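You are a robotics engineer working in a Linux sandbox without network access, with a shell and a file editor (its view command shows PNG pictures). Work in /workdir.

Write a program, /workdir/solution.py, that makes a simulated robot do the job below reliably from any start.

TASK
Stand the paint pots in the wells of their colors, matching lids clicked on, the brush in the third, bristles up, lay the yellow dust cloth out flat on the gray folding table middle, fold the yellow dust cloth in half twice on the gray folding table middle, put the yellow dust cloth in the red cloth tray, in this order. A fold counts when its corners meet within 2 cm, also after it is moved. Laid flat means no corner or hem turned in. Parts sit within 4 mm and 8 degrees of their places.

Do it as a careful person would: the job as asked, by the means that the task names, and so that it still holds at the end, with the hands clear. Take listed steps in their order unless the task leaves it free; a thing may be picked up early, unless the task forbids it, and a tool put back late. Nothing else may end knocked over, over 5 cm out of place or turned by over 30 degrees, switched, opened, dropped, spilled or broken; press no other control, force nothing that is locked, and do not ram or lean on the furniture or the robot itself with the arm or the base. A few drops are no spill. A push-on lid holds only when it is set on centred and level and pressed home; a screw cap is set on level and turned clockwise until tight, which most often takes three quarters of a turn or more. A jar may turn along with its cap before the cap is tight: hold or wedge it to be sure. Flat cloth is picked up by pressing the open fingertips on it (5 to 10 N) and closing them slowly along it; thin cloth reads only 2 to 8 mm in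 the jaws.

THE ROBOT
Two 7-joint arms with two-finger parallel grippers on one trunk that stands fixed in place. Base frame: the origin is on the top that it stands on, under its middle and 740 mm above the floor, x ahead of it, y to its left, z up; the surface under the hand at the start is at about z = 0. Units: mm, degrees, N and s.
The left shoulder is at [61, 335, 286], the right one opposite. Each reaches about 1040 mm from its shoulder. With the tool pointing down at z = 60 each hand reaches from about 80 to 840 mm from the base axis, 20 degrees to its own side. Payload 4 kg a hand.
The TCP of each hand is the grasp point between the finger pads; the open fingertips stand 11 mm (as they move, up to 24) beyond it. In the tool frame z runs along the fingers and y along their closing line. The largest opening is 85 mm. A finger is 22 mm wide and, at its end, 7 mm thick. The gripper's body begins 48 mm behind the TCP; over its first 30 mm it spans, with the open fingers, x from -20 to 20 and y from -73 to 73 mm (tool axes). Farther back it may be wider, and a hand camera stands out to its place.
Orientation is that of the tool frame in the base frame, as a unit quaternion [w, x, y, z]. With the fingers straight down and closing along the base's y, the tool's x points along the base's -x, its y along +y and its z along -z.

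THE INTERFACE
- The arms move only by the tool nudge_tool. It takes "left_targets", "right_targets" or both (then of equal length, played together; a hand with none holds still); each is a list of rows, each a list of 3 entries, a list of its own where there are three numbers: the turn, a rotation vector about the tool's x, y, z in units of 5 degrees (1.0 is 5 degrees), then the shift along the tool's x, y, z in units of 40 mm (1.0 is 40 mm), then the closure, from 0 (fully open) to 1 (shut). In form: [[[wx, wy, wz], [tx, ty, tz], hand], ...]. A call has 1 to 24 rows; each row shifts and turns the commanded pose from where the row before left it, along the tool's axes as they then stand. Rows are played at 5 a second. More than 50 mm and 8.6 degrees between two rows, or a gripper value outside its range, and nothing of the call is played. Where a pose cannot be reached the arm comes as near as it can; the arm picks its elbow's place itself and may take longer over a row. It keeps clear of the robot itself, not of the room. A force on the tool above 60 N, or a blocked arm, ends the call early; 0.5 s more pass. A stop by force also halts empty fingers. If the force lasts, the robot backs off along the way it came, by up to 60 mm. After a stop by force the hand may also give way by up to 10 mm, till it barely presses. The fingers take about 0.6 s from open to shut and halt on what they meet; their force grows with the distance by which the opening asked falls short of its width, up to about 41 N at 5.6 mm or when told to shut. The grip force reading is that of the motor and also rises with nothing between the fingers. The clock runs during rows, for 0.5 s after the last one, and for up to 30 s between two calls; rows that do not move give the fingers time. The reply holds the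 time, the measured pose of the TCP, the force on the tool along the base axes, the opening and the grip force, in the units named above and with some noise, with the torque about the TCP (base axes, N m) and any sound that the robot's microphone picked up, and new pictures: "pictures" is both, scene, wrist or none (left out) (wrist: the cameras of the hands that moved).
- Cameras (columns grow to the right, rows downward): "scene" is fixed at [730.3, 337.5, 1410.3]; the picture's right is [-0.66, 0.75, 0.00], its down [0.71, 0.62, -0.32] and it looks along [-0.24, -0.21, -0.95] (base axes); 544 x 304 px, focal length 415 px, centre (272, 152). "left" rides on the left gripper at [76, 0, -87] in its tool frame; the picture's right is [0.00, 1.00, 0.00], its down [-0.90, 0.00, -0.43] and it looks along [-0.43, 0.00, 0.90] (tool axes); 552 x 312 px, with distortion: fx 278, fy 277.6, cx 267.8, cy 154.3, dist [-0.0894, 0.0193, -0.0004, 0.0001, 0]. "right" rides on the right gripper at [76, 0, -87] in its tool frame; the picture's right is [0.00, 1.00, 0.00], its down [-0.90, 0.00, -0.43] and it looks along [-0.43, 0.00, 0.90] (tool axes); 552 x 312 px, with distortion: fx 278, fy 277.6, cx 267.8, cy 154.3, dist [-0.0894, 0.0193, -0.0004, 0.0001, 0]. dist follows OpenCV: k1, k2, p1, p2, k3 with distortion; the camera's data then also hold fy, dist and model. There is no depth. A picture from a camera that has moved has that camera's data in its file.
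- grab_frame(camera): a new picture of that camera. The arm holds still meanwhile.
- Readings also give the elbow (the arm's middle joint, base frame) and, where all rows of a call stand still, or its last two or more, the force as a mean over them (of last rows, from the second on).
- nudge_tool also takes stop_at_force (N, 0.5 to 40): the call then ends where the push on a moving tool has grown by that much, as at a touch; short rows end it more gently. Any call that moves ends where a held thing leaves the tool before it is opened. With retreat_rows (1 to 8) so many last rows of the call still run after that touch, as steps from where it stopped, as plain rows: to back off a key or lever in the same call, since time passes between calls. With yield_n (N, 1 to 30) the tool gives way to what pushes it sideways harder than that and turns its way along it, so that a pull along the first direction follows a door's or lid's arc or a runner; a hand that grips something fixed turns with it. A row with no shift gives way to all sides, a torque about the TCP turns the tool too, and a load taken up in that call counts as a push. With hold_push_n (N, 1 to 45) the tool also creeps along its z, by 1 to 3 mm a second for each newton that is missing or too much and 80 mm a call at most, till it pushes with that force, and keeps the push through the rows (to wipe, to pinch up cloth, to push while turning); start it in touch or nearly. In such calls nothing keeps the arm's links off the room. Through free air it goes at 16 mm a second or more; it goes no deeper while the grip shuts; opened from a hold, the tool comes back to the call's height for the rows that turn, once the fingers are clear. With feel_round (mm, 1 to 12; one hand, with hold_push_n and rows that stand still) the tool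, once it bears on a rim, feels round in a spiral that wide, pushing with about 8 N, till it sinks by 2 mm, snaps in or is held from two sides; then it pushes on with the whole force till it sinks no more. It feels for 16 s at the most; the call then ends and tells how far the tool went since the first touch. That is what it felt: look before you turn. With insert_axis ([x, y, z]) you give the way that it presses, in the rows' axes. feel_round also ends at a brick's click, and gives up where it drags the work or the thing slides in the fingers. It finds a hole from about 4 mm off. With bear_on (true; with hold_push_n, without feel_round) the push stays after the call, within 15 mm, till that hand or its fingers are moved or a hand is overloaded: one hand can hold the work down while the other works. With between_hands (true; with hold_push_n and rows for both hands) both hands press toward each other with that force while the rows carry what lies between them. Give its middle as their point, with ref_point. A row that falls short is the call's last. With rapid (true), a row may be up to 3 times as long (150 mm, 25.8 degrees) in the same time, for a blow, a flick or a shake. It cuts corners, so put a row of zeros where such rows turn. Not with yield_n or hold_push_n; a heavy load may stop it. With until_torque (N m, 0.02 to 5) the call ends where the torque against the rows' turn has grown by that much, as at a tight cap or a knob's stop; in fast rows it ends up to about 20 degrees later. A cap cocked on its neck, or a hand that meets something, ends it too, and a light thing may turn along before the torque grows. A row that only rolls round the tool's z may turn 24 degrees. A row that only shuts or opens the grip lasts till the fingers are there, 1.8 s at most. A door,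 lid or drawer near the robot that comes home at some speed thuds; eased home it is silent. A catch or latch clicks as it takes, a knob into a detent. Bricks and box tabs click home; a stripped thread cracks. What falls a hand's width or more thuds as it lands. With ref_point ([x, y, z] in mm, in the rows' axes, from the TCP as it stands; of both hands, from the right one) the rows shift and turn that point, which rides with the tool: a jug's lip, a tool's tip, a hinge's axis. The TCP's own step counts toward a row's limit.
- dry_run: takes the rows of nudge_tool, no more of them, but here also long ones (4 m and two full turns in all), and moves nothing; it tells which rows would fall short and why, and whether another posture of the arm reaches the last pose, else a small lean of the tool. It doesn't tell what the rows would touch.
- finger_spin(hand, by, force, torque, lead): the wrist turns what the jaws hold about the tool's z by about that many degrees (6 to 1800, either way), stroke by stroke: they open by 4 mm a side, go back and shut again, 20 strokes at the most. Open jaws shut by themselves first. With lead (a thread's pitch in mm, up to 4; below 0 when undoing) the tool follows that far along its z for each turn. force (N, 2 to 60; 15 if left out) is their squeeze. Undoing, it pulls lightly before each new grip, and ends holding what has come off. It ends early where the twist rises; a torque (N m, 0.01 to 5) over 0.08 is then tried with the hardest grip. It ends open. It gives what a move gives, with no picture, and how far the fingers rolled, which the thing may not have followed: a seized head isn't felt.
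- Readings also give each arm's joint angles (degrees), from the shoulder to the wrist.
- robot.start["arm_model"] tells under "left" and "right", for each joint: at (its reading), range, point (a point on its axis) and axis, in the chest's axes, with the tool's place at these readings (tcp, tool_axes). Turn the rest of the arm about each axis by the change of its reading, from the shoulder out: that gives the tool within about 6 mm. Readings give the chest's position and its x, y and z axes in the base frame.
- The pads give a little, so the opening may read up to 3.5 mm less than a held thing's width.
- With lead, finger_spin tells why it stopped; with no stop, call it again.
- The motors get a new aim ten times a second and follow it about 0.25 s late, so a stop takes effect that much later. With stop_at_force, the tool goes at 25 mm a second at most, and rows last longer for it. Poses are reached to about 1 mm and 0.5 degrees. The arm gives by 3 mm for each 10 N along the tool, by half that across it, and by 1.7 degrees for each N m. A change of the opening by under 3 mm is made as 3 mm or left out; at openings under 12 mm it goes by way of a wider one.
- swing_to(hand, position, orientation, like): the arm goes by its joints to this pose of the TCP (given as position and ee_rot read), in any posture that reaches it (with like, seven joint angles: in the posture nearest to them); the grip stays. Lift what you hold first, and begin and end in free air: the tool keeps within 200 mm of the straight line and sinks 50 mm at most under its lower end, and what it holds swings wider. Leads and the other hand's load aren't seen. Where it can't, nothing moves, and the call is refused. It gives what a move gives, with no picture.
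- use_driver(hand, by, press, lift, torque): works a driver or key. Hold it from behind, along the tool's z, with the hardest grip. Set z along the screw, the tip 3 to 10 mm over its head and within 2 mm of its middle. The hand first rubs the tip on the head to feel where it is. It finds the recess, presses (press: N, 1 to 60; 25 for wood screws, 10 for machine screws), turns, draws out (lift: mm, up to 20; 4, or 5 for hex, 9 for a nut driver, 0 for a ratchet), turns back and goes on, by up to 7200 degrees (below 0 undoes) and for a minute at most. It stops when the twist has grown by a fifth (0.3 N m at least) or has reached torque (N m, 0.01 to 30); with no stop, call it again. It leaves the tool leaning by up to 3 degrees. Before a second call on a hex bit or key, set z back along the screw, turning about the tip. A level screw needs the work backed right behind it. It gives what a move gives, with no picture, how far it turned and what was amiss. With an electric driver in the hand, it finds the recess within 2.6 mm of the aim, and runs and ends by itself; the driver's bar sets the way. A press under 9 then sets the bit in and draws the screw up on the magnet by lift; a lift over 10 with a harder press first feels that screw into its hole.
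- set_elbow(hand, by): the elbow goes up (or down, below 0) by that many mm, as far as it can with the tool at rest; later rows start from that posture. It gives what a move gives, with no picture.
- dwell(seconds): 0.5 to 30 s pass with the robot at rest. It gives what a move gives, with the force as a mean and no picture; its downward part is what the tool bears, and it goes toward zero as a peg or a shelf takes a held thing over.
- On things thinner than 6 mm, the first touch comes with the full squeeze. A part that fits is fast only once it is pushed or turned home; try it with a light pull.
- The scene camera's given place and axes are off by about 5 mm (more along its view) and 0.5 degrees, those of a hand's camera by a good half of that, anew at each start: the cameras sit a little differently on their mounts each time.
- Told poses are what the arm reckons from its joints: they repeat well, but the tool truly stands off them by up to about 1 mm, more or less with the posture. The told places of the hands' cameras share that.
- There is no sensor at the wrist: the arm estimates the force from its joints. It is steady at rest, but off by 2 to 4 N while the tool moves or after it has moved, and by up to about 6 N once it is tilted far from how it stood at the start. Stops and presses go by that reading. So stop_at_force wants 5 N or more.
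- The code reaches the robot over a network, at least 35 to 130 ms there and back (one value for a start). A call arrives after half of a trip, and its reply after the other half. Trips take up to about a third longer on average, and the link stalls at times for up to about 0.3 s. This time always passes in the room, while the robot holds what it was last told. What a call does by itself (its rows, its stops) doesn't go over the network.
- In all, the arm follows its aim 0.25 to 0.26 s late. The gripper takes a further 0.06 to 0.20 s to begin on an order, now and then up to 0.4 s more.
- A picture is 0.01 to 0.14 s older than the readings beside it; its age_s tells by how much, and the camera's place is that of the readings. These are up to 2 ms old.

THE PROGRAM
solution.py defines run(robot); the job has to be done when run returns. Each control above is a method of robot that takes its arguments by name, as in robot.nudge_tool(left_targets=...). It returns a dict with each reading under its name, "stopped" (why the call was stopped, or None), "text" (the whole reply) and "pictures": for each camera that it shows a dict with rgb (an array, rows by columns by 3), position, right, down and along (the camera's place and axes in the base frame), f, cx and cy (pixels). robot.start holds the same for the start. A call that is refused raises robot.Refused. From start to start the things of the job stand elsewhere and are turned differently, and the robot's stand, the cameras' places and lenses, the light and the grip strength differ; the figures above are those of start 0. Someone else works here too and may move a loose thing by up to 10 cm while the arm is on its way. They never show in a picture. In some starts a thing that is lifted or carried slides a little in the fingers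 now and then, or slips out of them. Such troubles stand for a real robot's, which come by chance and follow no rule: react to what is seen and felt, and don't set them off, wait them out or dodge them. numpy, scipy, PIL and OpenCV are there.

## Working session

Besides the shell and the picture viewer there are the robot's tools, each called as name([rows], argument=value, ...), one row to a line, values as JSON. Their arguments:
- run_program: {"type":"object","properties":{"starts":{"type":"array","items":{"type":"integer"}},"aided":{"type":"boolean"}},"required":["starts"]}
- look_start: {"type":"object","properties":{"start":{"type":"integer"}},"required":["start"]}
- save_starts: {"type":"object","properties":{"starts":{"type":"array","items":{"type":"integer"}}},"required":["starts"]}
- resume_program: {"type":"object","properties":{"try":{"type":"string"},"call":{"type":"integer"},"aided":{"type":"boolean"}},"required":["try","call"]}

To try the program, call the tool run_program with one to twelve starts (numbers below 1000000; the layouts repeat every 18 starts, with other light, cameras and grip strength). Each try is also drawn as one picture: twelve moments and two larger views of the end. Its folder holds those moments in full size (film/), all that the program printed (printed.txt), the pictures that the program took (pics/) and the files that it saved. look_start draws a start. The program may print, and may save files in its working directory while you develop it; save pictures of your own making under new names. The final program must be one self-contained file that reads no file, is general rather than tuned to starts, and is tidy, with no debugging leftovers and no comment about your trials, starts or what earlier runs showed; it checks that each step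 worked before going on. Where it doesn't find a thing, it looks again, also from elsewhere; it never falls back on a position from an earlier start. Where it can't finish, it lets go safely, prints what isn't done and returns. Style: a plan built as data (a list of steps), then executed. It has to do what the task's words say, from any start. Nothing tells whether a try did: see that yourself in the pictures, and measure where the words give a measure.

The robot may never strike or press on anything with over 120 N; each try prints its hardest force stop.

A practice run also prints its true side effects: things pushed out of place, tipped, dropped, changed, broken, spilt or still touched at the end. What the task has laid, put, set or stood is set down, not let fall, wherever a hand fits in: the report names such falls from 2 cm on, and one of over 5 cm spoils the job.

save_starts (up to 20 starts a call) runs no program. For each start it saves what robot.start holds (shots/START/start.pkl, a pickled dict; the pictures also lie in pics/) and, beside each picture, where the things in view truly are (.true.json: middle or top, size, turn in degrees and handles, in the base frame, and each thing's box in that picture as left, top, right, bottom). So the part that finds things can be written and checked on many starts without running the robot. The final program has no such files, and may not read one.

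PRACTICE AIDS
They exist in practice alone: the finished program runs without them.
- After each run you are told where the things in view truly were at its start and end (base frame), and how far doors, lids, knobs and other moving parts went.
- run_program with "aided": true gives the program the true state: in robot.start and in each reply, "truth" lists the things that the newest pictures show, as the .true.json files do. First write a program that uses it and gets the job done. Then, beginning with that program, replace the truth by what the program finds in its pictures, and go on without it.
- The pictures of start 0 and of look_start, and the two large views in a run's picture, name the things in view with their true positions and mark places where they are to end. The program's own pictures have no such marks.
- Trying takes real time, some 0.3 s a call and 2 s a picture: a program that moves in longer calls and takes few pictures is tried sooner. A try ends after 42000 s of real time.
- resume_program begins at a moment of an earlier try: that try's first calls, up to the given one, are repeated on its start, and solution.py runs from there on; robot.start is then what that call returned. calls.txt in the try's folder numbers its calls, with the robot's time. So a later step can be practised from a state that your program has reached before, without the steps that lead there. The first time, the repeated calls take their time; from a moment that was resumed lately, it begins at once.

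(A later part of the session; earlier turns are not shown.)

```bash
cd /workdir; cat src/f_sheet.py src/i_main.py src/dev.py src/dev2.py src/x13.py; sed -n 1,110p src/e_parts.py
```

```text
# ---------------------------------------------------------------- seeing the cloth

CLOTH = np.array([333.0, 272.0])


def fit_line(points):
    """A point on the line through these points, its direction, and how far they stray from it."""
    dx, dy, x, y = cv2.fitLine(np.float32(points), cv2.DIST_HUBER, 0.7, 0.01, 0.01)[:, 0].astype(float)
    along = np.array([dx, dy]) * np.sign(np.array([dx, dy]) @ (points[-1] - points[0]))
    return np.array([x, y]), along, float(np.std((points - (x, y)) @ across(along)))


def crossing(first, second):
    normal = across(second[1])
    return first[0] + first[1] * ((second[0] - first[0]) @ normal) / (first[1] @ normal + 1e-9)


def is_yellow(colours):
    red, blue = colours[..., 1], colours[..., 2]
    return (blue < -0.52) & (red < 0.6) & (red < -0.45 * blue)


def wings(view, hand):
    """How far a cloth that is pinched across its middle reaches to either side of the jaws: mostly, and at the most."""
    tip, line = tip_of(hand.pose)[:2], unit(axes_of(hand.pose)[:2, 1])
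    out, aside, reaches = np.arange(40.0, 190), np.arange(-44.0, 45, 2), []
    for way in (line, -line):
        places = tip + out[:, None] * way + aside[:, None, None] * across(line)
        colours, seen = view.at(np.dstack([places, np.full(places.shape[:2], 3.0)]))
        cloth = opened(is_yellow(colours) & seen, 1)
        ends = [out[row].max() for row in cloth if row.sum() > 50]
        reaches.append(np.percentile(ends, (50, 92)) if len(ends) > 4 else (math.nan, math.nan))
    return np.array(reaches)


@dataclasses.dataclass(eq=False)
class Corner:
    """A point of the outline that may be one of the cloth's corners."""
    xy: np.ndarray
    sides: tuple                # the headings in which the outline leaves it, anticlockwise and clockwise
    index: int
    trust: float


class Sheet:
    """The cloth as one picture shows it from above: its outline runs anticlockwise, a point to each mm."""

    def __init__(self, view, near, reach=330, z=2.0):
        self.grid, colours, seen = view.plan(z, near, reach, 1.0)
        self.shade = colours[..., 0]
        red, blue = colours[..., 1], colours[..., 2]
        yellow = is_yellow(colours) & seen
        sheen = (blue < -0.27) & (red < -0.5 * blue) & (red > 0) & (self.shade > 0) & seen
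        sheen &= closed(yellow, 12) | closed(yellow | opened(sheen & ~yellow, 4), 5)
        found = blobs(opened(closed(yellow | sheen, 2), 2), 2500)
        if not found:
            raise Trouble("the cloth is not in sight")
        self.mask = ndimage.binary_fill_holes(found[0])
        border = max(cv2.findContours(self.mask.astype(np.uint8), cv2.RETR_EXTERNAL, cv2.CHAIN_APPROX_NONE)[0], key=len)[:, 0]
        self.whole = ndimage.minimum_filter(seen, 9, mode="constant")[border[:, 1], border[:, 0]].mean() > 0.985
        points = ndimage.gaussian_filter1d(self.grid[border[:, 1], border[:, 0]], 1.5, axis=0, mode="wrap")
        points = points[::int(np.sign(cv2.contourArea(np.float32(points), True)))]
        run = np.r_[0, np.cumsum(np.linalg.norm(np.diff(points, axis=0), axis=1))]
        self.outline = np.array([np.interp(np.arange(run[-1]), run, column) for column in points.T]).T
        self.area, self.centre = float(self.mask.sum()), self.grid[self.mask].mean(0)

    def stretch(self, first, last):
        return self.outline.take(np.arange(first, last), 0, mode="wrap")

    def quad(self):
        """The four-sided figure that fits the outline; its first side is a long one."""
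        box = rectangle(*box_round(self.outline))[::-1]
        box = np.roll(box, int(apart(box[0], box[1]) < apart(box[1], box[2])), 0)
        lines = []
        for a, b in zip(box, np.roll(box, -1, 0)):
            along, depth = ((self.outline - a) @ np.c_[unit(b - a), across(unit(b - a))]).T
            mine = (depth < 45) & (along > 14) & (along < apart(a, b) - 14)
            lines.append(fit_line(self.outline[mine][np.argsort(along[mine])]) if mine.sum() > 20 else (a, unit(b - a)))
        return np.array([crossing(lines[i - 1], lines[i]) for i in range(4)])

    def flaws(self, size):
        """How far the outline is from a rectangle of this size, in mm: in its length, its width, and at its worst point."""
        quad = self.quad()
        lengths = np.linalg.norm(np.roll(quad, -1, 0) - quad, axis=1)
        sides = np.array([block(a, b, 0, 0) for a, b in zip(quad, np.roll(quad, 1, 0))])
        cut = np.linalg.norm(self.outline[:, None] - quad, axis=2).min(0)
        return np.r_[abs(lengths.reshape(2, 2) - size).max(0), max(cut.max() - 2, plan_gap(self.outline, sides).min(1).max())]

    def fits(self, size, *limits):
        return bool(np.all(self.flaws(size) < limits))

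    @property
    def folded(self):
        """Whether it is small and square like a cloth that is folded."""
        return self.area < 0.6 * np.prod(CLOTH) and self.area > 0.88 * np.prod(box_round(self.outline)[2:])

    def roughness(self, region):
        """The steepest changes of shade within a region, in per cent for each mm."""
        slopes = np.hypot(*np.gradient(cv2.GaussianBlur(self.shade, (0, 0), 1.8)))
        return 100 * float(np.percentile(slopes[region], 97)) if region.any() else math.inf

    def inside(self, margin):
        return cv2.distanceTransform(self.mask.astype(np.uint8), cv2.DIST_L2, 3) > margin

    def corners(self):
        """The outline's points that look most like a corner lying flat: sharp, square, straight-sided and smooth."""
        before, after = (np.roll(self.outline, step, 0) - self.outline for step in (14, -14))
        angles = np.degrees(np.arctan2(after[:, 0] * before[:, 1] - after[:, 1] * before[:, 0], (after * before).sum(1))) % 360
        inside, corners = self.inside(4), []
        for i in np.flatnonzero((angles == ndimage.minimum_filter1d(angles, 41, mode="wrap")) & (angles < 135)):
            first, second = fit_line(self.stretch(i - 30, i - 4)), fit_line(self.stretch(i + 5, i + 31))
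            angle = 180 - wrap(bearing(second[1]) - bearing(first[1]))
            blunt = min(apart(crossing(first, second), self.outline[i]), 8.0)
            inward = bearing(second[1] - first[1])
            rough = self.roughness(inside & (np.linalg.norm(self.grid - self.outline[i], axis=2) < 42))
            doubt = ((angle - 90) / 22) ** 2 + (max(0.0, blunt - 2) / 2.5) ** 2 + ((first[2] + second[2]) / 1.2) ** 2 \
                + min(3.0, (rough / 2.5) ** 2)
            corners.append(Corner(self.outline[i] - heading(inward) * min(blunt, 2.5),
                                  (bearing(second[1]), bearing(-first[1])), i, math.exp(-doubt / 2)))
        return sorted(corners, key=lambda corner: -corner.trust)

    def hem_end(self, index, trust, last):
        """A plain point of the outline, to stand in for the first or the last corner of a hem."""
        along = bearing(fit_line(self.stretch(index - 15, index + 16))[1]) + 90 * last
        return Corner(self.outline[index % len(self.outline)], (along, along + 90), index, trust)

    def hems(self):
        """Stretches of the outline that may each be one hem: how likely that is, its two ends, and its true length."""
        corners, round_it, hems = self.corners()[:6], len(self.outline), []
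        pairs = list(itertools.permutations(corners, 2))
        for corner, (length, trust) in itertools.product(corners[:3], ((220, 0.04), (190, 0.02), (160, 0.008))):
            pairs += [(corner, self.hem_end(corner.index + length, trust, True)),
                      (self.hem_end(corner.index - length, trust, False), corner)]
        before, after = (np.roll(self.outline, step, 0) for step in (40, -40))
        chords = (after - before) / np.linalg.norm(after - before, axis=1, keepdims=True)
        dents = ((self.outline - before) * chords[:, ::-1] * [-1, 1]).sum(1)
        for a, b in pairs:
            gap, length = apart(a.xy, b.xy), (b.index - a.index) % round_it
            if gap < 110 or length > 420:
                continue
            side = CLOTH[int(length < 305)]
            dent = max(0.0, dents.take(np.arange(a.index + 25, a.index + length - 25), mode="wrap").max() - 3)
            between = max([0.0] + [corner.trust for corner in corners if 20 < (corner.index - a.index) % round_it < length - 20])
            worth = math.sqrt(max(a.trust, 0.005) * max(b.trust, 0.005)) * min(1.0, length / 200) ** 2 \
                + 0.3 * math.exp(-((gap - side) / 16) ** 2) * (length < gap * 1.04 and a in corners and b in corners)
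            worth *= (1.0 if side == CLOTH[1] else 0.6 * math.exp(-(max(0, length - 345) / 30) ** 2)) \
                / (1 + (dent / 9) ** 2) / (1 + (between / 0.25) ** 2)
            hems.append((worth, a, b, side if min(a.trust, b.trust) > 0.1 and length > 160 else min(side, length)))
        return hems


# ---------------------------------------------------------------- the job

@dataclasses.dataclass
class Step:
    """A step of the job. Where it fails, the job goes on from the step that is named, or else from the next one."""
    words: str
    action: object
    back_to: str = None
    vital: bool = False


def make_plan(scene):
    parts, cloth = PartHandler(scene), ClothWork(scene)
    flat = "lay the cloth out flat"
    return [Step("find the things", scene.survey, "find the things", vital=True),
            *[Step(words, functools.partial(parts.fit_in, name)) for words, name in (
                ("stand the cream pot in its well", "cream pot"), ("stand the green pot in its well", "green pot"),
                ("click the cream lid on", "cream lid"), ("click the green lid on", "green lid"),
                ("stand the brush in the third well", "brush"))],
            Step(flat, cloth.lay_flat, flat, vital=True),
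            Step("fold the cloth in half", cloth.fold_once, flat, vital=True),
            Step("press the crease", cloth.press_crease, flat, vital=True),
            Step("fold the cloth in half again", cloth.fold_again, flat, vital=True),
            Step("put the cloth in the tray", cloth.stow, flat, vital=True)]


def clear_away(body):
    """Lowers whatever the hands still hold, lets go and takes them up out of the way."""
    for hand in body.hands:
        with contextlib.suppress(Trouble, body.robot.Refused):
            if hand.aim[6] < 5 and hand.opening > 0.8:
                body.play(Path(hand).up(min(-1, 20 - tip_of(hand.aim)[2]), speed=25), stop_at_force=8)
            if hand.aim[6] < 40 or tip_of(hand.aim)[2] < SAFE_HEIGHT:
                body.play(Path(hand).grip(max(44, hand.aim[6]), 3).up(max(1, SAFE_HEIGHT - tip_of(hand.aim)[2])))


def execute(plan, body, repeats=7):
    """Goes through the plan; gives the steps that are not done."""
    index, undone = 0, []
    while index < len(plan):
        step = plan[index]
        try:
            step.action()
        except (Trouble, body.robot.Refused) as trouble:
            print(f"{step.words}: {trouble}")
            clear_away(body)
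            if step.back_to and repeats:
                index, repeats = [other.words for other in plan].index(step.back_to), repeats - 1
                continue
            if step.vital:
                return undone + plan[index:]
            undone.append(step)
        index += 1
    return undone


def run(robot):
    body = Body(robot)
    undone = execute(make_plan(Scene(body)), body)
    clear_away(body)
    print("not done: " + "; ".join(step.words for step in undone) if undone else "all done")

# ---------------------------------------------------------------- DEV
import pickle, time, os, sys, traceback
np.set_printoptions(precision=1, suppress=True, linewidth=200)
_play, _swing = Body.play, Body.swing
START = int(os.getcwd().split('start')[-1].split('_')[0]) if 'start' in os.getcwd().split('/')[-1] else -1
def log(*a):
    with open('log.txt', 'a') as f: _print(*a, file=f)
_print = print
def print(*a):
    log('PRINT', *a); _print(*a)
def _state(self, h, want):
    log('    ', h.side[0], ' '.join(f'{v:.1f}' for v in h.pose), '| err', ' '.join(f'{v:.1f}' for v in (h.pose - want)[:4]), '| F', ' '.join(f'{v:.1f}' for v in h.force), '| T', ' '.join(f'{v:.2f}' for v in np.array(self.reply[h.side + '_ft_torque']) @ axes_of(h.pose)), '| q', *np.degrees(h.joints).round().astype(int))
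def _text(self):
    extra = [l for l in self.reply['text'].split('\n') if not l.startswith(('left', 'right', 'chest', 'clock', 'stopped', 'stops so'))]
    if extra: log('     TEXT', extra)
def _who(n=2):
    f, names = sys._getframe(n), []
    while f and len(names) < 3: names.append(f.f_code.co_name); f = f.f_back
    return '<'.join(names)
def _logged(self, path, **o):
    t = time.time(); want = dict(zip(path.hands, path.ends()))
    r = _play(self, path, **o)
    log(f"[{self.reply['clock']:.1f}] {_who()} rows {len(path.rows[path.hands[0]])-1} real {time.time()-t:.0f} {o or ''} {(r or '')[:110]}")
    for h in path.hands: _state(self, h, want[h])
    _text(self)
    return r
def _swung(self, hand, goal):
    t = time.time(); r = _swing(self, hand, goal)
    log(f"[{self.reply['clock']:.1f}] SWING real {time.time()-t:.0f} {r or ''}"); _state(self, hand, goal); _text(self)
    return r
_arrived = Body.arrived
def _elbowed(self, goals):
    q = {h: h.joints.copy() for h in goals}; t = self.reply['clock']; r = _arrived(self, goals)
    if t != self.reply['clock'] or not r: log(f"[{self.reply['clock']:.1f}] ELBOW", '' if r else 'ASTRAY', *[f'{h.side} {np.degrees(q[h]).round()} -> {np.degrees(h.joints).round()}' for h in goals])
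    return r
Body.play, Body.swing, Body.arrived = _logged, _swung, _elbowed
SHOTS = []
class Spy:
    """keeps every picture with the truth beside it"""
    def __init__(self, robot): self.r = robot; self.scene = None; self.tag = ''
    def __getattr__(self, n): return getattr(self.r, n)
    def grab_frame(self, camera):
        r = self.r.grab_frame(camera=camera); T = {t['name']: t for t in r.get('truth', [])}; sc = self.scene
        sh = dict(n=len(SHOTS), tag=self.tag or _who(3), camera=camera, pic=r['pictures'][camera], truth=T, opening={h.side: h.opening for h in sc.body.hands}, poses={h.side: h.pose.copy() for h in sc.body.hands},
                  mount=sc.mount.copy(), gray=sc.gray, pose=sc.hand.pose.copy(), clock=sc.body.reply['clock'])
        SHOTS.append(dict(truth=T, tag=sh['tag'])); self.tag = ''
        with open('shots.pk', 'ab') as f: pickle.dump(sh, f)
        c = T.get('yellow dust cloth')
        log('SHOT', sh['n'], sh['tag'], *(('CLOTH', np.array(c['own_corners']).astype(int).tolist(), 'open', c['lies_open'], 'top', c['top_z']) if c else ()))
        return r
def spied(robot):
    spy = Spy(robot); init = Scene.__init__
    def __init__(self, body): init(self, body); spy.scene = self
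    Scene.__init__ = __init__
    return spy
def last(name):
    return next((s['truth'][name] for s in SHOTS[::-1] if name in s['truth']), None)
class Cap(BaseException): pass
_run, _take = run, Body.take
def _capped(self, reply):
    r = _take(self, reply)
    if reply['clock'] > CAP: raise Cap()
    return r
Body.take = _capped
LAY = {}
def cloth_line(tag):
    c = SHOTS[-1]['truth'].get('yellow dust cloth')
    if not c: return f'{tag} no truth'
    C = np.array(c['own_corners']); d = lambda i, j: int(round(np.linalg.norm(C[i] - C[j])))
    D = {f'{i}{j}': d(i, j) for i, j in ((0, 3), (1, 2), (0, 1), (2, 3), (0, 2), (1, 3))}
    if max(D.values()) < 90:
        ds = f'SPREAD {max(D.values())}'
        if len(LAY.get('order', ())) == 4:
            R = C[LAY['order']]; C = R; ds += f" T{LAY['top']}"
            if 'frame' in LAY: X = ((R[:, :2] - R[1, :2]) @ LAY['frame']).round().astype(int); ds += f' OB,IT,OT-IB {X[[0, 2, 3]].tolist()}'.replace(', ', ',')
    else: ds = ' '.join(f'{k}:{v}' for k, v in D.items() if (v < 70 or min(D.values()) >= 70) and (c['lies_open'] < .8 or k not in ('02', '13')))
    return f"{tag} n{len(SHOTS) - 1} open {c['lies_open']} top {c['top_z']:.0f} z {str(C[:, 2].astype(int).tolist()).replace(' ', '')} {ds}"
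def watch(cls, name, shoot=None, show=None, before=None):
    f = getattr(cls, name)
    def g(self, *a, **k):
        if before: before(self, *a)
        r = f(self, *a, **k)
        cams = shoot(self, *a) if shoot else ()
        for cam in cams:
            self.body.robot.tag = name; self.body.robot.grab_frame(camera=cam)
        log('EV', round(self.body.reply['clock']), name, show(self, r, *a) if show else '', cloth_line('|') if cams or name == 'see' else '')
        return r
    setattr(cls, name, g)
def _sheet(self, s, *a):
    size = CLOTH if s.area > 60000 or a[0] > 400 else HALF if s.area > 34000 else QUARTER; l = s.flaws(size).round().astype(int); q = s.quad(); L = np.linalg.norm(np.roll(q, -1, 0) - q, axis=1).round().astype(int).tolist()
    return f"{'' if s.whole else 'PART '}{L} worst {l[2]}".replace(', ', ',')
def _at(grips):
    c = last('yellow dust cloth'); C = np.array(c['own_corners'])[:, :2] if c else np.zeros((4, 2))
    return ' '.join(f'{np.argmin(d)}@{d.min():.0f}' for g in grips for d in [np.linalg.norm(C - g.xy, axis=1)])
def _before(self, fl, force, *more):
    h = fl.hold; c = last('yellow dust cloth'); LAY['at'] = _at(h.grips) if isinstance(h, Lay) else ''
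    if not isinstance(h, Lay) and c:
        C = np.array(c['own_corners'])[:, :2]; k = fl.part(0)[0]; u = heading(fl.course - (k[5, 3] - k[0, 3])); back = [i for i in range(4) if (C[i] - C.mean(0)) @ u < 0]
        if force < 12: LAY['top'] = back
        else:
            top = LAY['top']; LAY['order'] = [i for t, b in ((1, 0), (0, 0), (0, 1), (1, 1)) for i in range(4) if (i in top) == t and (i in back) == b]
            u = heading(fl.course); toward = unit(tip_of(fl.part(0)[1][-1])[:2] - tip_of(k[-1])[:2]); LAY['frame'] = np.c_[u, toward]
_both = lambda s, fl, *a: [h.side for h in fl.keys]
_open = lambda s, r, fl, *a: str([h.opening for h in fl.keys])
watch(ClothWork, 'see', show=_sheet)
watch(ClothHandler, 'pinch', lambda s, fl, f: _both(s, fl) if isinstance(fl.hold, Lay) else (), before=_before, show=lambda s, r, fl, f: f'{"" if isinstance(fl.hold, Lay) else "F1 " if f < 12 else "F2 "}{r} {"".join(h.side[0] for h in fl.keys)} o{fl.hold.grips[0].opening:.0f} {LAY["at"]} span {fl.hold.span:.0f} cost {fl.cost:.0f} at {fl.shape.mean(0).round().astype(int)} c{fl.course:.0f}')
watch(ClothWork, 'wings', show=lambda s, r, fl: str(r.round().tolist()).replace('.0', '').replace(' ', '') + cloth_line(' |'))
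watch(ClothHandler, 'glide', lambda s, fl: _both(s, fl)[:1], show=_open)
watch(ClothHandler, 'put_back')
watch(ClothHandler, 'pat')
watch(ClothHandler, 'drag', before=lambda *a: LAY.pop('frame', 0))
_out = Body.play_out
def _outed(self, path):
    r = _out(self, path); who = _who(2)
    if who.startswith('stow'):
        for h in path.hands: self.robot.tag = 'in ' + who.split('<')[0]; self.robot.grab_frame(camera=h.side)
        log('EV', who.split('<')[0], [h.opening for h in path.hands], 'LEFT' if r else '', cloth_line('|'))
    elif r: log('EV left the tool', who)
    return r
Body.play_out = _outed
def run(robot):
    vary(LIST.index(START) if START in LIST else 0)
    try: _run(spied(robot))
    except Cap: log('EV CAP'); _print('CAP')
    except Exception: log('CRASH', traceback.format_exc()); _print('CRASH')
LIST = [54, 57, 58, 77, 78, 61, 62, 65, 67, 69, 70, 81]
CAP = 760
def vary(V):
    pass


# ---------------------------------------------------------------- looking about

SURVEY = (((430, 330), 450, 0), ((640, 300), 450, 0), ((540, 20), 430, -20))
FURTHER = (((560, 440), 340, 30), ((700, 160), 340, -10), ((340, 400), 340, 20), ((400, 130), 340, -20),
           ((700, 420), 340, 10), ((480, -120), 380, -40), ((260, 60), 400, -20))
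HALF_TABLE = np.array([540.0, 450.0])


class Scene:
    """What the left hand's camera has shown of the table and the things on it."""

    def __init__(self, body):
        self.body, self.hand = body, body.left
        self.mount, self.gray = np.zeros(6), None
        self.holder, self.tray = Holder(), Tray()
        self.parts = {part.name: part for part in (
            Pot("cream pot", "cream"), Pot("green pot", "green"), Lid("cream lid", "cream"), Lid("green lid", "green"),
            Brush("brush", "handle"))}
        self.seated, self.heap, self.middle = [], [], None
        body.things = self.blocks

    def blocks(self, without=()):
        things = [thing for thing in (self.holder, self.tray, *self.parts.values()) if thing not in without]
        return [piece for thing in things if thing.xy is not None for piece in thing.blocks] + self.heap

    def shoot(self, hand=None):
        hand = hand or self.hand
        picture = self.body.robot.grab_frame(camera=hand.side)["pictures"][hand.side]
        view = View(picture, hand.opening, self.mount * (hand is self.hand), np.ones(3) if self.gray is None else self.gray)
        if self.gray is None:
            colours = view.plan(0, view.place, 150, 5)[1].reshape(-1, 3)
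            shade, red, blue = np.median(colours, 0)
            self.gray = np.exp(shade + np.array([red, 0, blue]))
            view.balance(self.gray)
        return view

    def look(self, xy, height, yaw=None, tilt=CAMERA_TILT, ahead=0.0):
        """A picture from above with this place so far ahead of its middle, taken in an easy pose near the one asked for."""
        hand = self.hand
        yaw = hand.outward(xy) / 2 if yaw is None else yaw
        options = np.array(list(itertools.product((0, -25, 25, -50, 50, -80, 80), (0, -8, 8, -16, 16, -24), (0, -40))))
        poses = np.array([view_pose(xy[:2] - heading(yaw + turn) * ahead, height + lower, yaw + turn, tilt + more)
                          for turn, more, lower in options])
        costs = self.body.rate({hand: poses[:, None]}) + ((options / [50, 12, 40]) ** 2).sum(1)
        self.body.travel({hand: poses[np.argmin(costs)]})
        self.body.play(Path(hand).wait(1))
        return self.shoot()

    def follow_holder(self, view):
        seen = self.holder.find(view)
        for part in self.seated if seen else ():
            part.xy = self.holder.well(part.colour)
        return seen

    def assign(self, parts, views, near, reach, foot=0.0):
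        """Seeks these parts round a place, no two of them on one spot; gives those that were found."""
        grid = np.mgrid[-reach:reach:4.0, -reach:reach:4.0].reshape(2, -1).T + near[:2]
        taken = [piece for thing in (self.holder, *self.parts.values()) if thing not in parts and thing.xy is not None
                 and not (foot and thing is self.holder) for piece in thing.blocks]
        grid = grid[plan_gap(grid, np.array(taken)).min(1) > 6] if taken else grid
        options = [[(score, xy) for score, xy in sightings(part, views, grid, foot) if score > part.LEAST_MATCH]
                   + [(0.0, None)] for part in parts]

        def worth(choice):
            places = [xy for _, xy in choice if xy is not None]
            return sum(score for score, _ in choice) - any(apart(a, b) < 32 for a, b in itertools.combinations(places, 2))

        found = []
        for part, (_, xy) in zip(parts, max(itertools.product(*options), key=worth)):
            if xy is not None:
                part.xy, part.foot = xy, foot
                found.append(part)
        return found

    def mark_heap(self, views):
        """Notes where the crumpled cloth lies, to keep clear of it."""
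        cells = np.zeros((0, 2))
        for view in views:
            grid, colours, seen = view.plan(10, (320, 80), 360, 6)
            cells = np.vstack([cells, grid[opened((likeness(colours, "yellow") > 0.4) & seen, 1)]])
        spots, counts = np.unique(np.round(cells / 45) * 45, axis=0, return_counts=True)
        self.heap = [block(xy, xy, 20, 35) for xy in spots[counts > 30]]

    def survey(self):
        """Finds the table's edges and all that stands on it, and learns how the camera sits."""
        body, parts = self.body, list(self.parts.values())
        body.travel({self.hand: view_pose(*SURVEY[0]), body.right: body.rest_pose(body.right)})
        views, calibrated = [], False
        for count, spot in enumerate(SURVEY + FURTHER, 1):
            views.append(self.look(*spot))
            for box in (self.holder, self.tray):
                if box.xy is None or apart(box.xy, views[-1].place) < 200:
                    box.find(views[-1], views[-1].place, 400)
            if count < len(SURVEY) or self.holder.xy is None:
                continue
            if not calibrated:
                calibrated = self.calibrate()
                for view in views:
                    view.mount(self.mount)
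            edges = table_edge(views, 0, (100, 480)), table_edge(views, 1, (280, 680))
            if len(self.assign(parts, views, np.array([520, 200]), 420)) == len(parts) and None not in edges \
                    and self.tray.xy is not None:
                break
        if self.holder.xy is None or None in edges:
            raise Trouble("the pot holder or the table's edges were not found")
        self.middle = np.array(edges) - HALF_TABLE
        body.table = table_top(edges[1])
        self.mark_heap(views)
```

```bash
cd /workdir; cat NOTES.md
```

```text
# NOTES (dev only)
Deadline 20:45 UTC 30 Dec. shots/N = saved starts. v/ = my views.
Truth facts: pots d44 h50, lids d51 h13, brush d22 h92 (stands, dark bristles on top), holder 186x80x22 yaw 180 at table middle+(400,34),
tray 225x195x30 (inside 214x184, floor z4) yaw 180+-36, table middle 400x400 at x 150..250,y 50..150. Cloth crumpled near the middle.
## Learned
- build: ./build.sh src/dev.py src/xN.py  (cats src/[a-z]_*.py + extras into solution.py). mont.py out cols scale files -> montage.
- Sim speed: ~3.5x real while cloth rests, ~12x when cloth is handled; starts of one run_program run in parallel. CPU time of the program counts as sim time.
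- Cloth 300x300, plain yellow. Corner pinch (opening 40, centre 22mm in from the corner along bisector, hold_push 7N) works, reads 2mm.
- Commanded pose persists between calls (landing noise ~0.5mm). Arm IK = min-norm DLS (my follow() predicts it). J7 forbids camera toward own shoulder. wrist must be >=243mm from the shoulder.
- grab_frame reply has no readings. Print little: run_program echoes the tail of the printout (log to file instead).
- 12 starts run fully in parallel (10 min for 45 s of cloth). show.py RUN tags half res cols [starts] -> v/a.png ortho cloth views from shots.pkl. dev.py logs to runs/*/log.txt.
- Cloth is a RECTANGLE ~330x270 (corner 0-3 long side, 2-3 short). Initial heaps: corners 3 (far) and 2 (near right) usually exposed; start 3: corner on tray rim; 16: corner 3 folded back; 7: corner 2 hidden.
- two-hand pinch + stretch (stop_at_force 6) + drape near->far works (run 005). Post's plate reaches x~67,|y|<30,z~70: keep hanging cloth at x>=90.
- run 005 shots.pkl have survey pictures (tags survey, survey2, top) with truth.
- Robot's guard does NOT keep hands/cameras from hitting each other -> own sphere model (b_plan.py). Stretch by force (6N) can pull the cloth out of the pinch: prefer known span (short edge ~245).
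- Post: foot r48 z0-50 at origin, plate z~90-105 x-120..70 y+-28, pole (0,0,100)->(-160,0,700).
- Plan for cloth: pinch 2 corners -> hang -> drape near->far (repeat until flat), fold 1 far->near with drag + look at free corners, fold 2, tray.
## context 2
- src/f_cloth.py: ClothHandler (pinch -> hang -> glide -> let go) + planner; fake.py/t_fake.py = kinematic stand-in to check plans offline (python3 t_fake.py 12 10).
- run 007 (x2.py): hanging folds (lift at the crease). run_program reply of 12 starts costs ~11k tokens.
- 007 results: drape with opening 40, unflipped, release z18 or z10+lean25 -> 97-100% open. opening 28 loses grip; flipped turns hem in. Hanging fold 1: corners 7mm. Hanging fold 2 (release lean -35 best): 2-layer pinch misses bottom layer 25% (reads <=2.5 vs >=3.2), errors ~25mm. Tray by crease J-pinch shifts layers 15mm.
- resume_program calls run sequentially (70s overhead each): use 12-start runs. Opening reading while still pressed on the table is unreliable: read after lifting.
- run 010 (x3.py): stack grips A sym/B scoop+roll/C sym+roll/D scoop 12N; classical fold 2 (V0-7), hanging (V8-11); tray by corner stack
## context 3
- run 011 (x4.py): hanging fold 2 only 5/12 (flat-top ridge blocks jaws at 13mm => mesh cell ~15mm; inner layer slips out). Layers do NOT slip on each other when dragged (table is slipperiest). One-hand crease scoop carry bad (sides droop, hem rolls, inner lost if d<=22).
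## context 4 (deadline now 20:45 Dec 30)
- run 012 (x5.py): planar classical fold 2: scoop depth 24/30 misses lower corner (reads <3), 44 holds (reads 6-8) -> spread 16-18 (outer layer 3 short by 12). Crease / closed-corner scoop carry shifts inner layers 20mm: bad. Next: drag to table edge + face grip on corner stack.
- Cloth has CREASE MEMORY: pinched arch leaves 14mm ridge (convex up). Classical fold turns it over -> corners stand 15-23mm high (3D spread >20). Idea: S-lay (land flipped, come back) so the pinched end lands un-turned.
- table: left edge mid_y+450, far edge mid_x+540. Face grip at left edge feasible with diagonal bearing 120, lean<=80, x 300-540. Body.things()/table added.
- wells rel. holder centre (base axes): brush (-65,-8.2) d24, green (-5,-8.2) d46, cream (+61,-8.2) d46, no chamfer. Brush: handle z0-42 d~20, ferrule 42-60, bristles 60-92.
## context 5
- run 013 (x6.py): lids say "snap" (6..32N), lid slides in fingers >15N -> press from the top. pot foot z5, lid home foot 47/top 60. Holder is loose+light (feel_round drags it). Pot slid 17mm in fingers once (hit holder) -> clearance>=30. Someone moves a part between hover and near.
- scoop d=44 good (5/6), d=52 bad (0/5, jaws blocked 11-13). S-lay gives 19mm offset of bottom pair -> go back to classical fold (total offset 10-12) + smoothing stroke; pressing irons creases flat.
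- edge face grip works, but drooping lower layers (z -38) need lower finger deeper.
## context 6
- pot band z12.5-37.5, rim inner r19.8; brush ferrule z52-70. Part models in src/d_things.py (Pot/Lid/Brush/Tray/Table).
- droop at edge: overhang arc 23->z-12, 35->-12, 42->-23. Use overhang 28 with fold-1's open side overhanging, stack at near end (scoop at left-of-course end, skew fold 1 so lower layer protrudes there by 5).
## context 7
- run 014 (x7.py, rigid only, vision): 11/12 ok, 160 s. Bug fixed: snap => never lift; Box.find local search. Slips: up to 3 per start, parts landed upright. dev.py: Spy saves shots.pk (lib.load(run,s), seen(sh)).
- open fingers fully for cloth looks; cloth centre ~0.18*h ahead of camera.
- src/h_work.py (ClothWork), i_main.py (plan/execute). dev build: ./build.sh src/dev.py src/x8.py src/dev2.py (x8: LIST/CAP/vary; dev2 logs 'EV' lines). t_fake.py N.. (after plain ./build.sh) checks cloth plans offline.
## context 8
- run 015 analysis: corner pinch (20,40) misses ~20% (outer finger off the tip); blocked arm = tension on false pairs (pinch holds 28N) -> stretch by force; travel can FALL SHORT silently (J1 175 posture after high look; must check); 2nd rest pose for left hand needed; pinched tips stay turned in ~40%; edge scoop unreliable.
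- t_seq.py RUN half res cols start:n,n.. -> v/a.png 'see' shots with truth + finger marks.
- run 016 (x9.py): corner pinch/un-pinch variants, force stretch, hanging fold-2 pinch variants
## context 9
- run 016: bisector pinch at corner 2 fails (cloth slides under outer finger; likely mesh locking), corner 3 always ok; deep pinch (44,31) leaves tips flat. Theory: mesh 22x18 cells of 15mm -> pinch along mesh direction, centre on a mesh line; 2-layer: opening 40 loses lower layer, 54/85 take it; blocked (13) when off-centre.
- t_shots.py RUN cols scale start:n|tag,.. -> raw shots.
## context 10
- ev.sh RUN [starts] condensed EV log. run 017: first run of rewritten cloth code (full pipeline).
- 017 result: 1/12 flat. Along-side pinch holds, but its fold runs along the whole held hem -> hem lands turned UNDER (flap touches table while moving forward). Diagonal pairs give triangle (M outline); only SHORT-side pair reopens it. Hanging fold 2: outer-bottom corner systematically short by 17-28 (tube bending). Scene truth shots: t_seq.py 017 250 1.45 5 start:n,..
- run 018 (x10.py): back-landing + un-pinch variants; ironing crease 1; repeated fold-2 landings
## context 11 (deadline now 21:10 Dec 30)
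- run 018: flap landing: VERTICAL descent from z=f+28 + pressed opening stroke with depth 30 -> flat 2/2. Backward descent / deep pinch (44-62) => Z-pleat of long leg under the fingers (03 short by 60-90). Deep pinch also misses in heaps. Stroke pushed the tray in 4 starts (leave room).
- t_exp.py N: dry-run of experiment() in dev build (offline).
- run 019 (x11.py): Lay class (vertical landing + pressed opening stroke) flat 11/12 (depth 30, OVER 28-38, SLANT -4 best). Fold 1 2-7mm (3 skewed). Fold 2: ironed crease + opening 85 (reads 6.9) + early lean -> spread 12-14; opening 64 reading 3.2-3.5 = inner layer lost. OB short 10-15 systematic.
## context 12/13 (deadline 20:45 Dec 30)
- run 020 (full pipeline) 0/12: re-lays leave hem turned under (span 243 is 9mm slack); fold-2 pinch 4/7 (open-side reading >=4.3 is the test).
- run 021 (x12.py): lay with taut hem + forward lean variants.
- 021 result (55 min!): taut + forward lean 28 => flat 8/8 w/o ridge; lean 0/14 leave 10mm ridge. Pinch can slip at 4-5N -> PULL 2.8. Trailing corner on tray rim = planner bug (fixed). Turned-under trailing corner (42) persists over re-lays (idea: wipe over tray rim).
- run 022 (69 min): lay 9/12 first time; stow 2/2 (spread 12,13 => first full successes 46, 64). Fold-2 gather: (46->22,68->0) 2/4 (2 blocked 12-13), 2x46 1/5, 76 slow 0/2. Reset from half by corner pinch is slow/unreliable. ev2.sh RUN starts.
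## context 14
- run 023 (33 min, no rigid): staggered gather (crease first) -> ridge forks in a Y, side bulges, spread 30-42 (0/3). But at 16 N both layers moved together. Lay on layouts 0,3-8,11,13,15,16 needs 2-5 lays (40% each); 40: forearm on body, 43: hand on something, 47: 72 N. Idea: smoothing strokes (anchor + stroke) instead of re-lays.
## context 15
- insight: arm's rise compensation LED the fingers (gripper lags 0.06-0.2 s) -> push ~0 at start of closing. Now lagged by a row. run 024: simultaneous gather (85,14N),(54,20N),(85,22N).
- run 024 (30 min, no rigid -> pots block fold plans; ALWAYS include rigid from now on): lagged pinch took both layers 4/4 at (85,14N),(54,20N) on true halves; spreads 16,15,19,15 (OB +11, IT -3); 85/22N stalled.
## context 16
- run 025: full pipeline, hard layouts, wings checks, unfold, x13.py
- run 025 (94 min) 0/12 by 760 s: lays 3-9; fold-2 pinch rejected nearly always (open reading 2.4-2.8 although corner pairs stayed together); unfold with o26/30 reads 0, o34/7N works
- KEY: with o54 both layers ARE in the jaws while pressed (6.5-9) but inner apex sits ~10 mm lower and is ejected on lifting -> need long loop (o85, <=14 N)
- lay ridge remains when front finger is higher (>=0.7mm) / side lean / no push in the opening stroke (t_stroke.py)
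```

```bash
cd /workdir; ls runs/025_start58; grep -n -i -B12 -A8 "other arm\|hit" runs/025_start58/log.txt | cut -c1-260 | head -70
```

```text
calls.txt
film
film.png
log.txt
pics
printed.txt
shots.pk
solution.py
208-[157.0] go<travel<look rows 5 real 7  
209-     l 516.6 53.8 289.7 -20.5 24.0 -9.1 84.9 | err -0.5 0.4 0.9 -0.5 | F -2.9 0.7 -0.8 | T 0.08 0.70 0.04 | q 26 16 -11 97 14 43 -24
210-[157.8] look<lay_flat<execute rows 1 real 4  
211-     l 516.9 54.4 289.6 -20.2 24.0 -9.0 84.9 | err -0.2 1.0 0.8 -0.2 | F -3.2 0.6 -0.4 | T 0.25 0.77 -0.07 | q 26 16 -11 97 14 43 -24
212-SHOT 33 look<lay_flat<execute CLOTH [[306, 220, 1], [190, 243, 1], [138, 98, 2], [353, 108, 1]] open 0.31 top 66.0
213-[160.8] go<travel<look rows 11 real 11  
214-     l 126.8 123.3 368.3 -0.4 25.9 -0.3 84.9 | err -0.5 3.3 -0.5 -0.4 | F -1.9 -1.1 -0.1 | T 0.33 0.53 0.07 | q 59 -16 -34 111 17 83 -94
215-[162.5] ELBOW  left [ 59. -16. -34. 111.  17.  83. -94.] -> [  83.  -13.  -18.  111.   21.   86. -102.]
216-[163.2] look<see<g rows 1 real 3  
217-     l 127.1 122.8 368.3 -0.5 25.8 -0.3 84.9 | err 0.3 -0.5 0.0 -0.1 | F -2.4 0.8 0.0 | T -0.12 0.53 0.23 | q 83 -13 -18 111 21 86 -102
218-SHOT 34 look<see<g CLOTH [[306, 220, 1], [190, 243, 1], [138, 98, 2], [353, 108, 1]] open 0.31 top 66.0
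219-EV 163 see [234,146,149,179] worst 54 | n34 open 0.31 top 66 z [1,1,2,1] 03:121 12:154 01:118 23:215 02:208 13:212
220:[175.8] go<travel<hover rows 24 real 36  stopped in row 24 (left hand): the arm was blocked (hand on the other arm); the commanded pose is now the meas
221-     l 221.3 142.3 155.1 -6.0 -12.6 4.8 40.5 | err -72.4 57.5 0.2 -1.3 | F -2.2 -0.2 0.5 | T 0.06 0.36 -0.02 | q 56 15 16 125 -10 54 -27
222-     r 193.8 17.9 168.1 125.9 0.0 -5.0 40.0 | err 25.4 -95.3 13.2 -13.1 | F -1.0 1.4 1.5 | T 0.02 -0.15 -0.11 | q 69 22 -2 108 3 55 53
223:PRINT lay the cloth out flat: the way is barred: stopped in row 24 (left hand): the arm was blocked (hand on the other arm); the commanded pose is now the measured one
224-[178.5] go<travel<look rows 10 real 7  
225-     l 518.6 49.1 284.2 -20.0 23.2 -8.0 84.9 | err 0.5 -1.8 -4.6 -0.0 | F -2.3 1.1 -0.5 | T -0.06 0.45 0.10 | q 49 17 19 96 0 43 -12
226-[179.3] look<lay_flat<execute rows 1 real 2  
227-     l 518.8 49.3 283.2 -20.2 23.2 -8.1 84.9 | err 0.2 0.2 -1.0 -0.1 | F -1.5 1.2 -0.1 | T 0.09 0.42 0.09 | q 49 17 19 96 0 43 -12
228-SHOT 35 look<lay_flat<execute CLOTH [[306, 220, 1], [190, 243, 1], [138, 98, 2], [353, 108, 1]] open 0.31 top 66.0
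229-[183.2] go<travel<see rows 16 real 10  
230-     r 424.8 -347.1 268.4 5.7 0.1 -1.3 40.0 | err 4.8 2.9 8.4 0.7 | F 0.5 3.2 0.8 | T -0.34 -0.11 -0.00 | q 30 11 38 104 -6 68 16
231-[184.0] ELBOW ASTRAY right [ 30.  11.  38. 104.  -6.  68.  16.] -> [ 30.  11.  38. 104.  -6.  67.  16.]
```

```bash
cd /workdir; for d in runs/02[0-5]_start*; do grep -H "barred\|stopped\|blocked" $d/log.txt | grep -v "left the tool" | grep -v "stop_at_force" | cut -c1-230; done | head -40
```

```text
runs/020_start36/log.txt:EV taut at 194 stopped in row 13 (left hand): the force
runs/020_start36/log.txt:[674.5] swing<_swung<swing_round rows 4 real 4  stopped in row 4 (right hand): the force on the tool passed its limit at 80 N (the readings are from after the
runs/020_start39/log.txt:EV taut at 213 stopped in row 6 (left hand): the force 
runs/020_start43/log.txt:EV taut at 159 stopped in row 10 (left hand): the force
runs/020_start43/log.txt:PRINT fold the cloth in half again: the way is barred: an arm fell short
runs/020_start44/log.txt:EV taut at 211 stopped in row 16 (left hand): the force
runs/020_start53/log.txt:EV taut at 282 stopped in row 14 (right hand): the held
runs/022_start19/log.txt:[347.1] swing<_swung<swing_round rows 4 real 5  stopped in row 4 (left hand): the force on the tool passed its limit at 81 N (the readings are from after the 
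runs/022_start28/log.txt:[443.9] slide_jaws<set_down<spread rows 7 real 13 {'hold_push_n': 7} stopped in row 4 (right hand): the arm was blocked (forearm on the robot's body); the commanded pose is now th
runs/022_start28/log.txt:[505.9] slide_jaws<set_down<spread rows 7 real 14 {'hold_push_n': 7} stopped in row 5 (right hand): the arm was blocked (forearm on the robot's body); the commanded pose is now th
runs/023_start40/log.txt:[93.4] play_out<_outed<glide rows 19 real 48  stopped in row 17 (left hand): the arm was blocked (forearm on the robot's body); the commanded pose is now th
runs/023_start40/log.txt:PRINT lay the cloth out flat: the way is barred: stopped in row 17 (left hand): the arm was blocked (forearm on the robot's body); the commanded pose is now the measured one
runs/023_start43/log.txt:[109.8] play_out<_outed<set_down rows 4 real 1  stopped in row 1 (left hand): the arm was blocked (hand on something outside); the commanded pose is now the m
runs/023_start43/log.txt:PRINT lay the cloth out flat: the way is barred: stopped in row 1 (left hand): the arm was blocked (hand on something outside); the commanded pose is now the measured one
runs/023_start47/log.txt:[229.5] go<draw_near<travel rows 20 real 25  stopped in row 20 (right hand): the force on the tool passed its limit at 72 N (the readings are from after th
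runs/025_start54/log.txt:PRINT lay the cloth out flat: the way is barred: an arm fell short
runs/025_start58/log.txt:[175.8] go<travel<hover rows 24 real 36  stopped in row 24 (left hand): the arm was blocked (hand on the other arm); the commanded pose is now the meas
runs/025_start58/log.txt:PRINT lay the cloth out flat: the way is barred: stopped in row 24 (left hand): the arm was blocked (hand on the other arm); the commanded pose is now the measured one
runs/025_start77/log.txt:[418.8] slide_jaws<set_down<lay rows 7 real 8 {'hold_push_n': 7} stopped in row 2 (left hand): the arm was blocked (forearm on the robot's body); the commanded pose is now the
```

```bash
cd /workdir; sed -n 228,250p runs/025_start58/log.txt | cut -c1-230; echo ======36; grep -n -B22 -A6 "passed its limit at 80" runs/020_start36/log.txt | cut -c1-230; echo =====19;  grep -n -B14 -A6 "passed its limit at 81" runs/022_start19/log.txt | cut -c1-230
```

```text
SHOT 35 look<lay_flat<execute CLOTH [[306, 220, 1], [190, 243, 1], [138, 98, 2], [353, 108, 1]] open 0.31 top 66.0
[183.2] go<travel<see rows 16 real 10  
     r 424.8 -347.1 268.4 5.7 0.1 -1.3 40.0 | err 4.8 2.9 8.4 0.7 | F 0.5 3.2 0.8 | T -0.34 -0.11 -0.00 | q 30 11 38 104 -6 68 16
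[184.0] ELBOW ASTRAY right [ 30.  11.  38. 104.  -6.  68.  16.] -> [ 30.  11.  38. 104.  -6.  67.  16.]
[187.8] SWING real 10 
     l 409.5 450.2 260.3 4.9 -0.0 0.1 84.9 | err -0.5 0.2 0.3 -0.1 | F -1.0 0.0 -0.7 | T 0.15 0.37 -0.10 | q -16 11 4 103 -1 66 15
[188.6] go<swing_round<travel rows 1 real 3  
     r 419.8 -349.2 260.3 5.0 0.2 0.1 40.0 | err -0.2 0.8 0.3 0.0 | F -0.6 1.1 1.0 | T 0.02 0.01 -0.09 | q 29 11 39 106 -8 66 17
[189.4] ELBOW  right [ 29.  11.  39. 106.  -8.  66.  17.] -> [ 29.  11.  39. 106.  -8.  66.  17.]
[192.8] go<travel<look rows 10 real 11  
     l 132.8 147.9 369.4 -0.1 25.5 0.1 84.9 | err 1.2 -0.9 0.6 -0.1 | F -1.0 0.4 -0.3 | T -0.03 0.41 0.13 | q -10 -51 -36 113 -18 86 -24
[196.2] ELBOW  left [-10. -51. -36. 113. -18.  86. -24.] -> [ 62. -20. -29. 113.  16.  84. -90.]
[197.7] look<see<g rows 1 real 4  
     l 132.5 148.4 368.9 -0.1 25.5 0.1 84.9 | err -0.3 0.5 -0.5 0.0 | F -2.0 0.8 1.0 | T -0.02 0.28 0.08 | q 62 -20 -29 113 16 84 -91
SHOT 36 look<see<g CLOTH [[306, 220, 1], [190, 243, 1], [138, 98, 2], [353, 108, 1]] open 0.31 top 66.0
EV 198 see [234,149,142,181] worst 50 | n36 open 0.31 top 66 z [1,1,2,1] 03:121 12:154 01:118 23:215 02:208 13:212
[213.1] go<travel<hover rows 25 real 47  
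     l 284.3 100.1 154.6 50.5 -2.6 -3.3 41.2 | err -0.5 0.4 -0.3 -0.1 | F -1.1 1.1 0.5 | T -0.38 0.03 0.03 | q 39 15 -3 123 -5 43 -89
     r 167.8 113.7 154.2 138.4 3.3 -2.6 40.0 | err -0.8 0.5 -0.7 -0.0 | F -2.7 0.8 2.5 | T -0.22 -0.26 -0.03 | q 74 31 -6 96 8 56 54
[214.8] play_out<_outed<hover rows 3 real 14  
     r 168.4 114.0 38.7 138.4 3.3 -2.6 40.0 | err -0.2 0.8 -0.2 -0.0 | F -1.7 -1.2 3.5 | T -0.42 0.05 -0.01 | q 75 42 -5 102 11 39 50
     l 284.1 99.9 39.2 50.5 -2.6 -3.4 38.4 | err -0.7 0.2 0.3 -0.1 | F -1.1 0.1 -0.3 | T -0.33 0.15 0.00 | q 40 31 -2 130 -9 18 -83
[215.7] play_out<_outed<press rows 2 real 13  
======36
826-     l 307.0 51.6 49.4 -15.7 -0.1 0.0 4.3 | err -1.1 1.5 -1.7 -0.0 | F -2.4 -1.5 1.2 | q 53 33 6 120 -7 27 -25
827-SHOT 84 pinch CLOTH [[185, 184, 6], [135, -3, 2], [139, -30, 1], [189, 186, 1]] open 0.39 top 57.0
828-SHOT 85 pinch CLOTH [[185, 184, 6], [135, -3, 2], [139, -30, 1], [189, 186, 1]] open 0.39 top 57.0
829-EV 662 pinch [3.6 4.3] rl o85  span 138 cost 2 at [220 130] c-105 | n85 open 0.39 top 57 z [6,2,1,1] 03:7 12:27
830-[663.3] play_out<_outed<put_back rows 3 real 17  
831-     r 173.8 89.8 26.6 165.1 4.0 -1.0 3.6 | err 0.7 0.6 5.4 0.6 | F 0.4 -1.8 12.0 | q 72 41 -9 108 19 32 71
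832-     l 307.7 51.4 26.1 -15.7 -0.1 0.0 4.3 | err 0.7 -0.2 3.7 0.0 | F -0.8 -3.1 7.7 | q 52 36 5 121 -8 23 -25
833-[664.2] put_back<g<take_both_layers rows 2 real 12 {'hold_push_n': 6} 
834-     r 173.6 89.7 26.8 164.9 4.0 -1.0 3.6 | err -0.5 -0.0 3.8 -0.1 | F 1.5 -0.1 5.4 | q 72 41 -9 108 19 32 71
835-     l 307.8 51.4 26.2 -15.7 -0.2 0.0 4.3 | err 0.1 -0.0 2.4 0.0 | F -0.8 -3.1 5.7 | q 52 36 5 121 -8 24 -25
836-[666.6] slide_jaws<put_back<g rows 6 real 20 {'hold_push_n': 6} 
837-     r 173.5 88.9 13.8 164.8 3.8 -1.1 85.2 | err -0.2 -0.8 -3.6 -0.1 | F -0.2 0.6 0.7 | q 72 43 -8 109 19 31 70
838-     l 307.8 51.2 13.6 -15.4 -0.1 -0.1 84.8 | err 0.0 -0.2 -3.1 0.3 | F -0.3 -0.2 0.5 | q 52 38 5 121 -8 21 -25
839-[667.5] play_out<_outed<put_back rows 2 real 6  
840-     r 172.8 88.8 43.6 164.8 3.8 -1.1 85.2 | err -0.7 -0.1 -0.2 0.0 | F -0.5 -0.2 -1.3 | q 70 39 -10 108 18 35 71
841-     l 307.3 51.6 43.8 -15.4 -0.1 -0.1 84.8 | err -0.5 0.4 0.2 0.0 | F -0.5 -2.8 1.6 | q 52 34 6 120 -7 26 -25
842-EV 668 put_back  
843-[668.8] travel<see<g rows 3 real 4  
844-     r 173.1 89.2 141.3 164.8 3.8 -1.0 85.2 | err -0.4 0.3 0.3 0.0 | F -0.6 0.6 -1.8 | q 67 29 -15 103 15 50 75
845-[671.9] go<travel<see rows 22 real 9  
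846-     r 225.0 -3.7 165.4 147.8 3.0 -0.9 85.2 | err -195.0 346.3 -94.6 142.8 | F -0.3 0.0 -0.2 | q 97 21 40 115 -14 49 99
847-[673.2] ELBOW ASTRAY right [ 97.  21.  40. 115. -14.  49.  99.] -> [ 88.  19.  28. 115.  -7.  48.  92.]
848:[674.5] swing<_swung<swing_round rows 4 real 4  stopped in row 4 (right hand): the force on the tool passed its limit at 80 N (the readings are from after the
849-     l 309.1 63.8 122.2 -15.6 1.8 0.3 84.8 | err 1.3 12.6 -68.8 -0.2 | F 1.0 3.7 -4.2 | q 54 22 8 119 -3 38 -29
850-[674.5] SWING real 5 it found no way there; nothing moved
851-     l 309.1 63.8 122.2 -15.6 1.8 0.3 84.8 | err -100.9 -386.2 -137.8 -20.6 | F 1.0 3.7 -4.2 | q 54 22 8 119 -3 38 -29
852-[675.3] swing<_swung<swing_round rows 1 real 2  
853-     r 224.6 7.5 221.5 148.6 6.0 5.7 85.2 | err -0.4 11.2 30.5 0.7 | F -0.1 -0.8 -0.4 | q 91 10 28 114 -2 49 87
854-[680.3] SWING real 15 
=====19
414-     r 168.9 91.7 26.9 165.2 3.7 -0.9 4.0 | err -0.2 -0.0 3.5 0.0 | F 1.3 -1.8 5.3 | q 68 42 -14 108 25 34 65
415-     l 299.8 54.9 26.2 -14.9 -0.2 -0.1 3.6 | err 0.1 -0.1 2.4 0.0 | F -0.5 -0.9 5.7 | q 49 36 0 122 -1 22 -32
416-[341.5] slide_jaws<put_back<g rows 5 real 18 {'hold_push_n': 6} 
417-     r 167.5 90.9 17.4 165.2 3.8 -1.1 78.4 | err -1.5 -0.8 -1.7 0.0 | F -0.3 0.4 1.9 | q 69 43 -14 108 25 33 64
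418-     l 300.5 54.7 19.2 -15.1 -0.2 0.3 78.0 | err 0.7 -0.2 0.9 -0.1 | F 1.0 -0.3 2.8 | q 49 37 0 122 -1 22 -33
419-[342.5] play_out<_outed<put_back rows 2 real 7  
420-     r 168.4 91.0 48.3 165.2 3.8 -1.0 78.4 | err 0.9 0.1 0.9 0.0 | F -0.2 0.0 -1.3 | q 67 40 -16 107 24 37 66
421-     l 300.8 54.7 48.4 -15.1 -0.3 0.2 78.0 | err 0.3 0.0 -0.8 0.0 | F -0.7 -2.3 0.2 | q 49 33 1 121 -1 27 -33
422-EV 342 put_back  
423-[343.8] travel<see<g rows 3 real 3  
424-     r 167.7 91.2 145.0 165.2 3.8 -1.0 78.4 | err 0.2 0.3 1.4 0.0 | F -0.8 0.9 0.3 | q 63 30 -22 102 19 52 71
425-[345.7] go<travel<see rows 22 real 6  
426-     r 220.6 -1.8 168.4 148.1 3.0 -0.9 78.4 | err -199.4 348.2 -91.6 143.1 | F -1.8 0.8 0.4 | q 65 18 -1 114 5 48 78
427-[345.7] ELBOW ASTRAY right [ 65.  18.  -1. 114.   5.  48.  78.] -> [ 65.  18.  -1. 114.   5.  48.  78.]
428:[347.1] swing<_swung<swing_round rows 4 real 5  stopped in row 4 (left hand): the force on the tool passed its limit at 81 N (the readings are from after the 
429-     l 300.6 68.5 127.0 -14.8 1.6 0.4 78.0 | err 0.1 13.8 -66.6 0.2 | F 1.1 1.5 -1.9 | q 49 21 1 119 2 39 -34
430-[350.9] SWING real 14 
431-     l 409.9 449.6 260.2 5.2 0.2 -0.2 78.0 | err -0.1 -0.4 0.2 0.2 | F 1.5 -2.8 2.9 | q -17 11 3 103 -1 66 15
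432-[351.7] swing<_swung<swing_round rows 1 real 2  
433-     r 218.5 8.7 227.1 148.9 6.6 5.7 78.4 | err -2.1 10.5 33.5 0.9 | F 0.2 0.5 -1.4 | q 66 9 -2 113 6 50 78
434-[355.9] SWING real 12 
```

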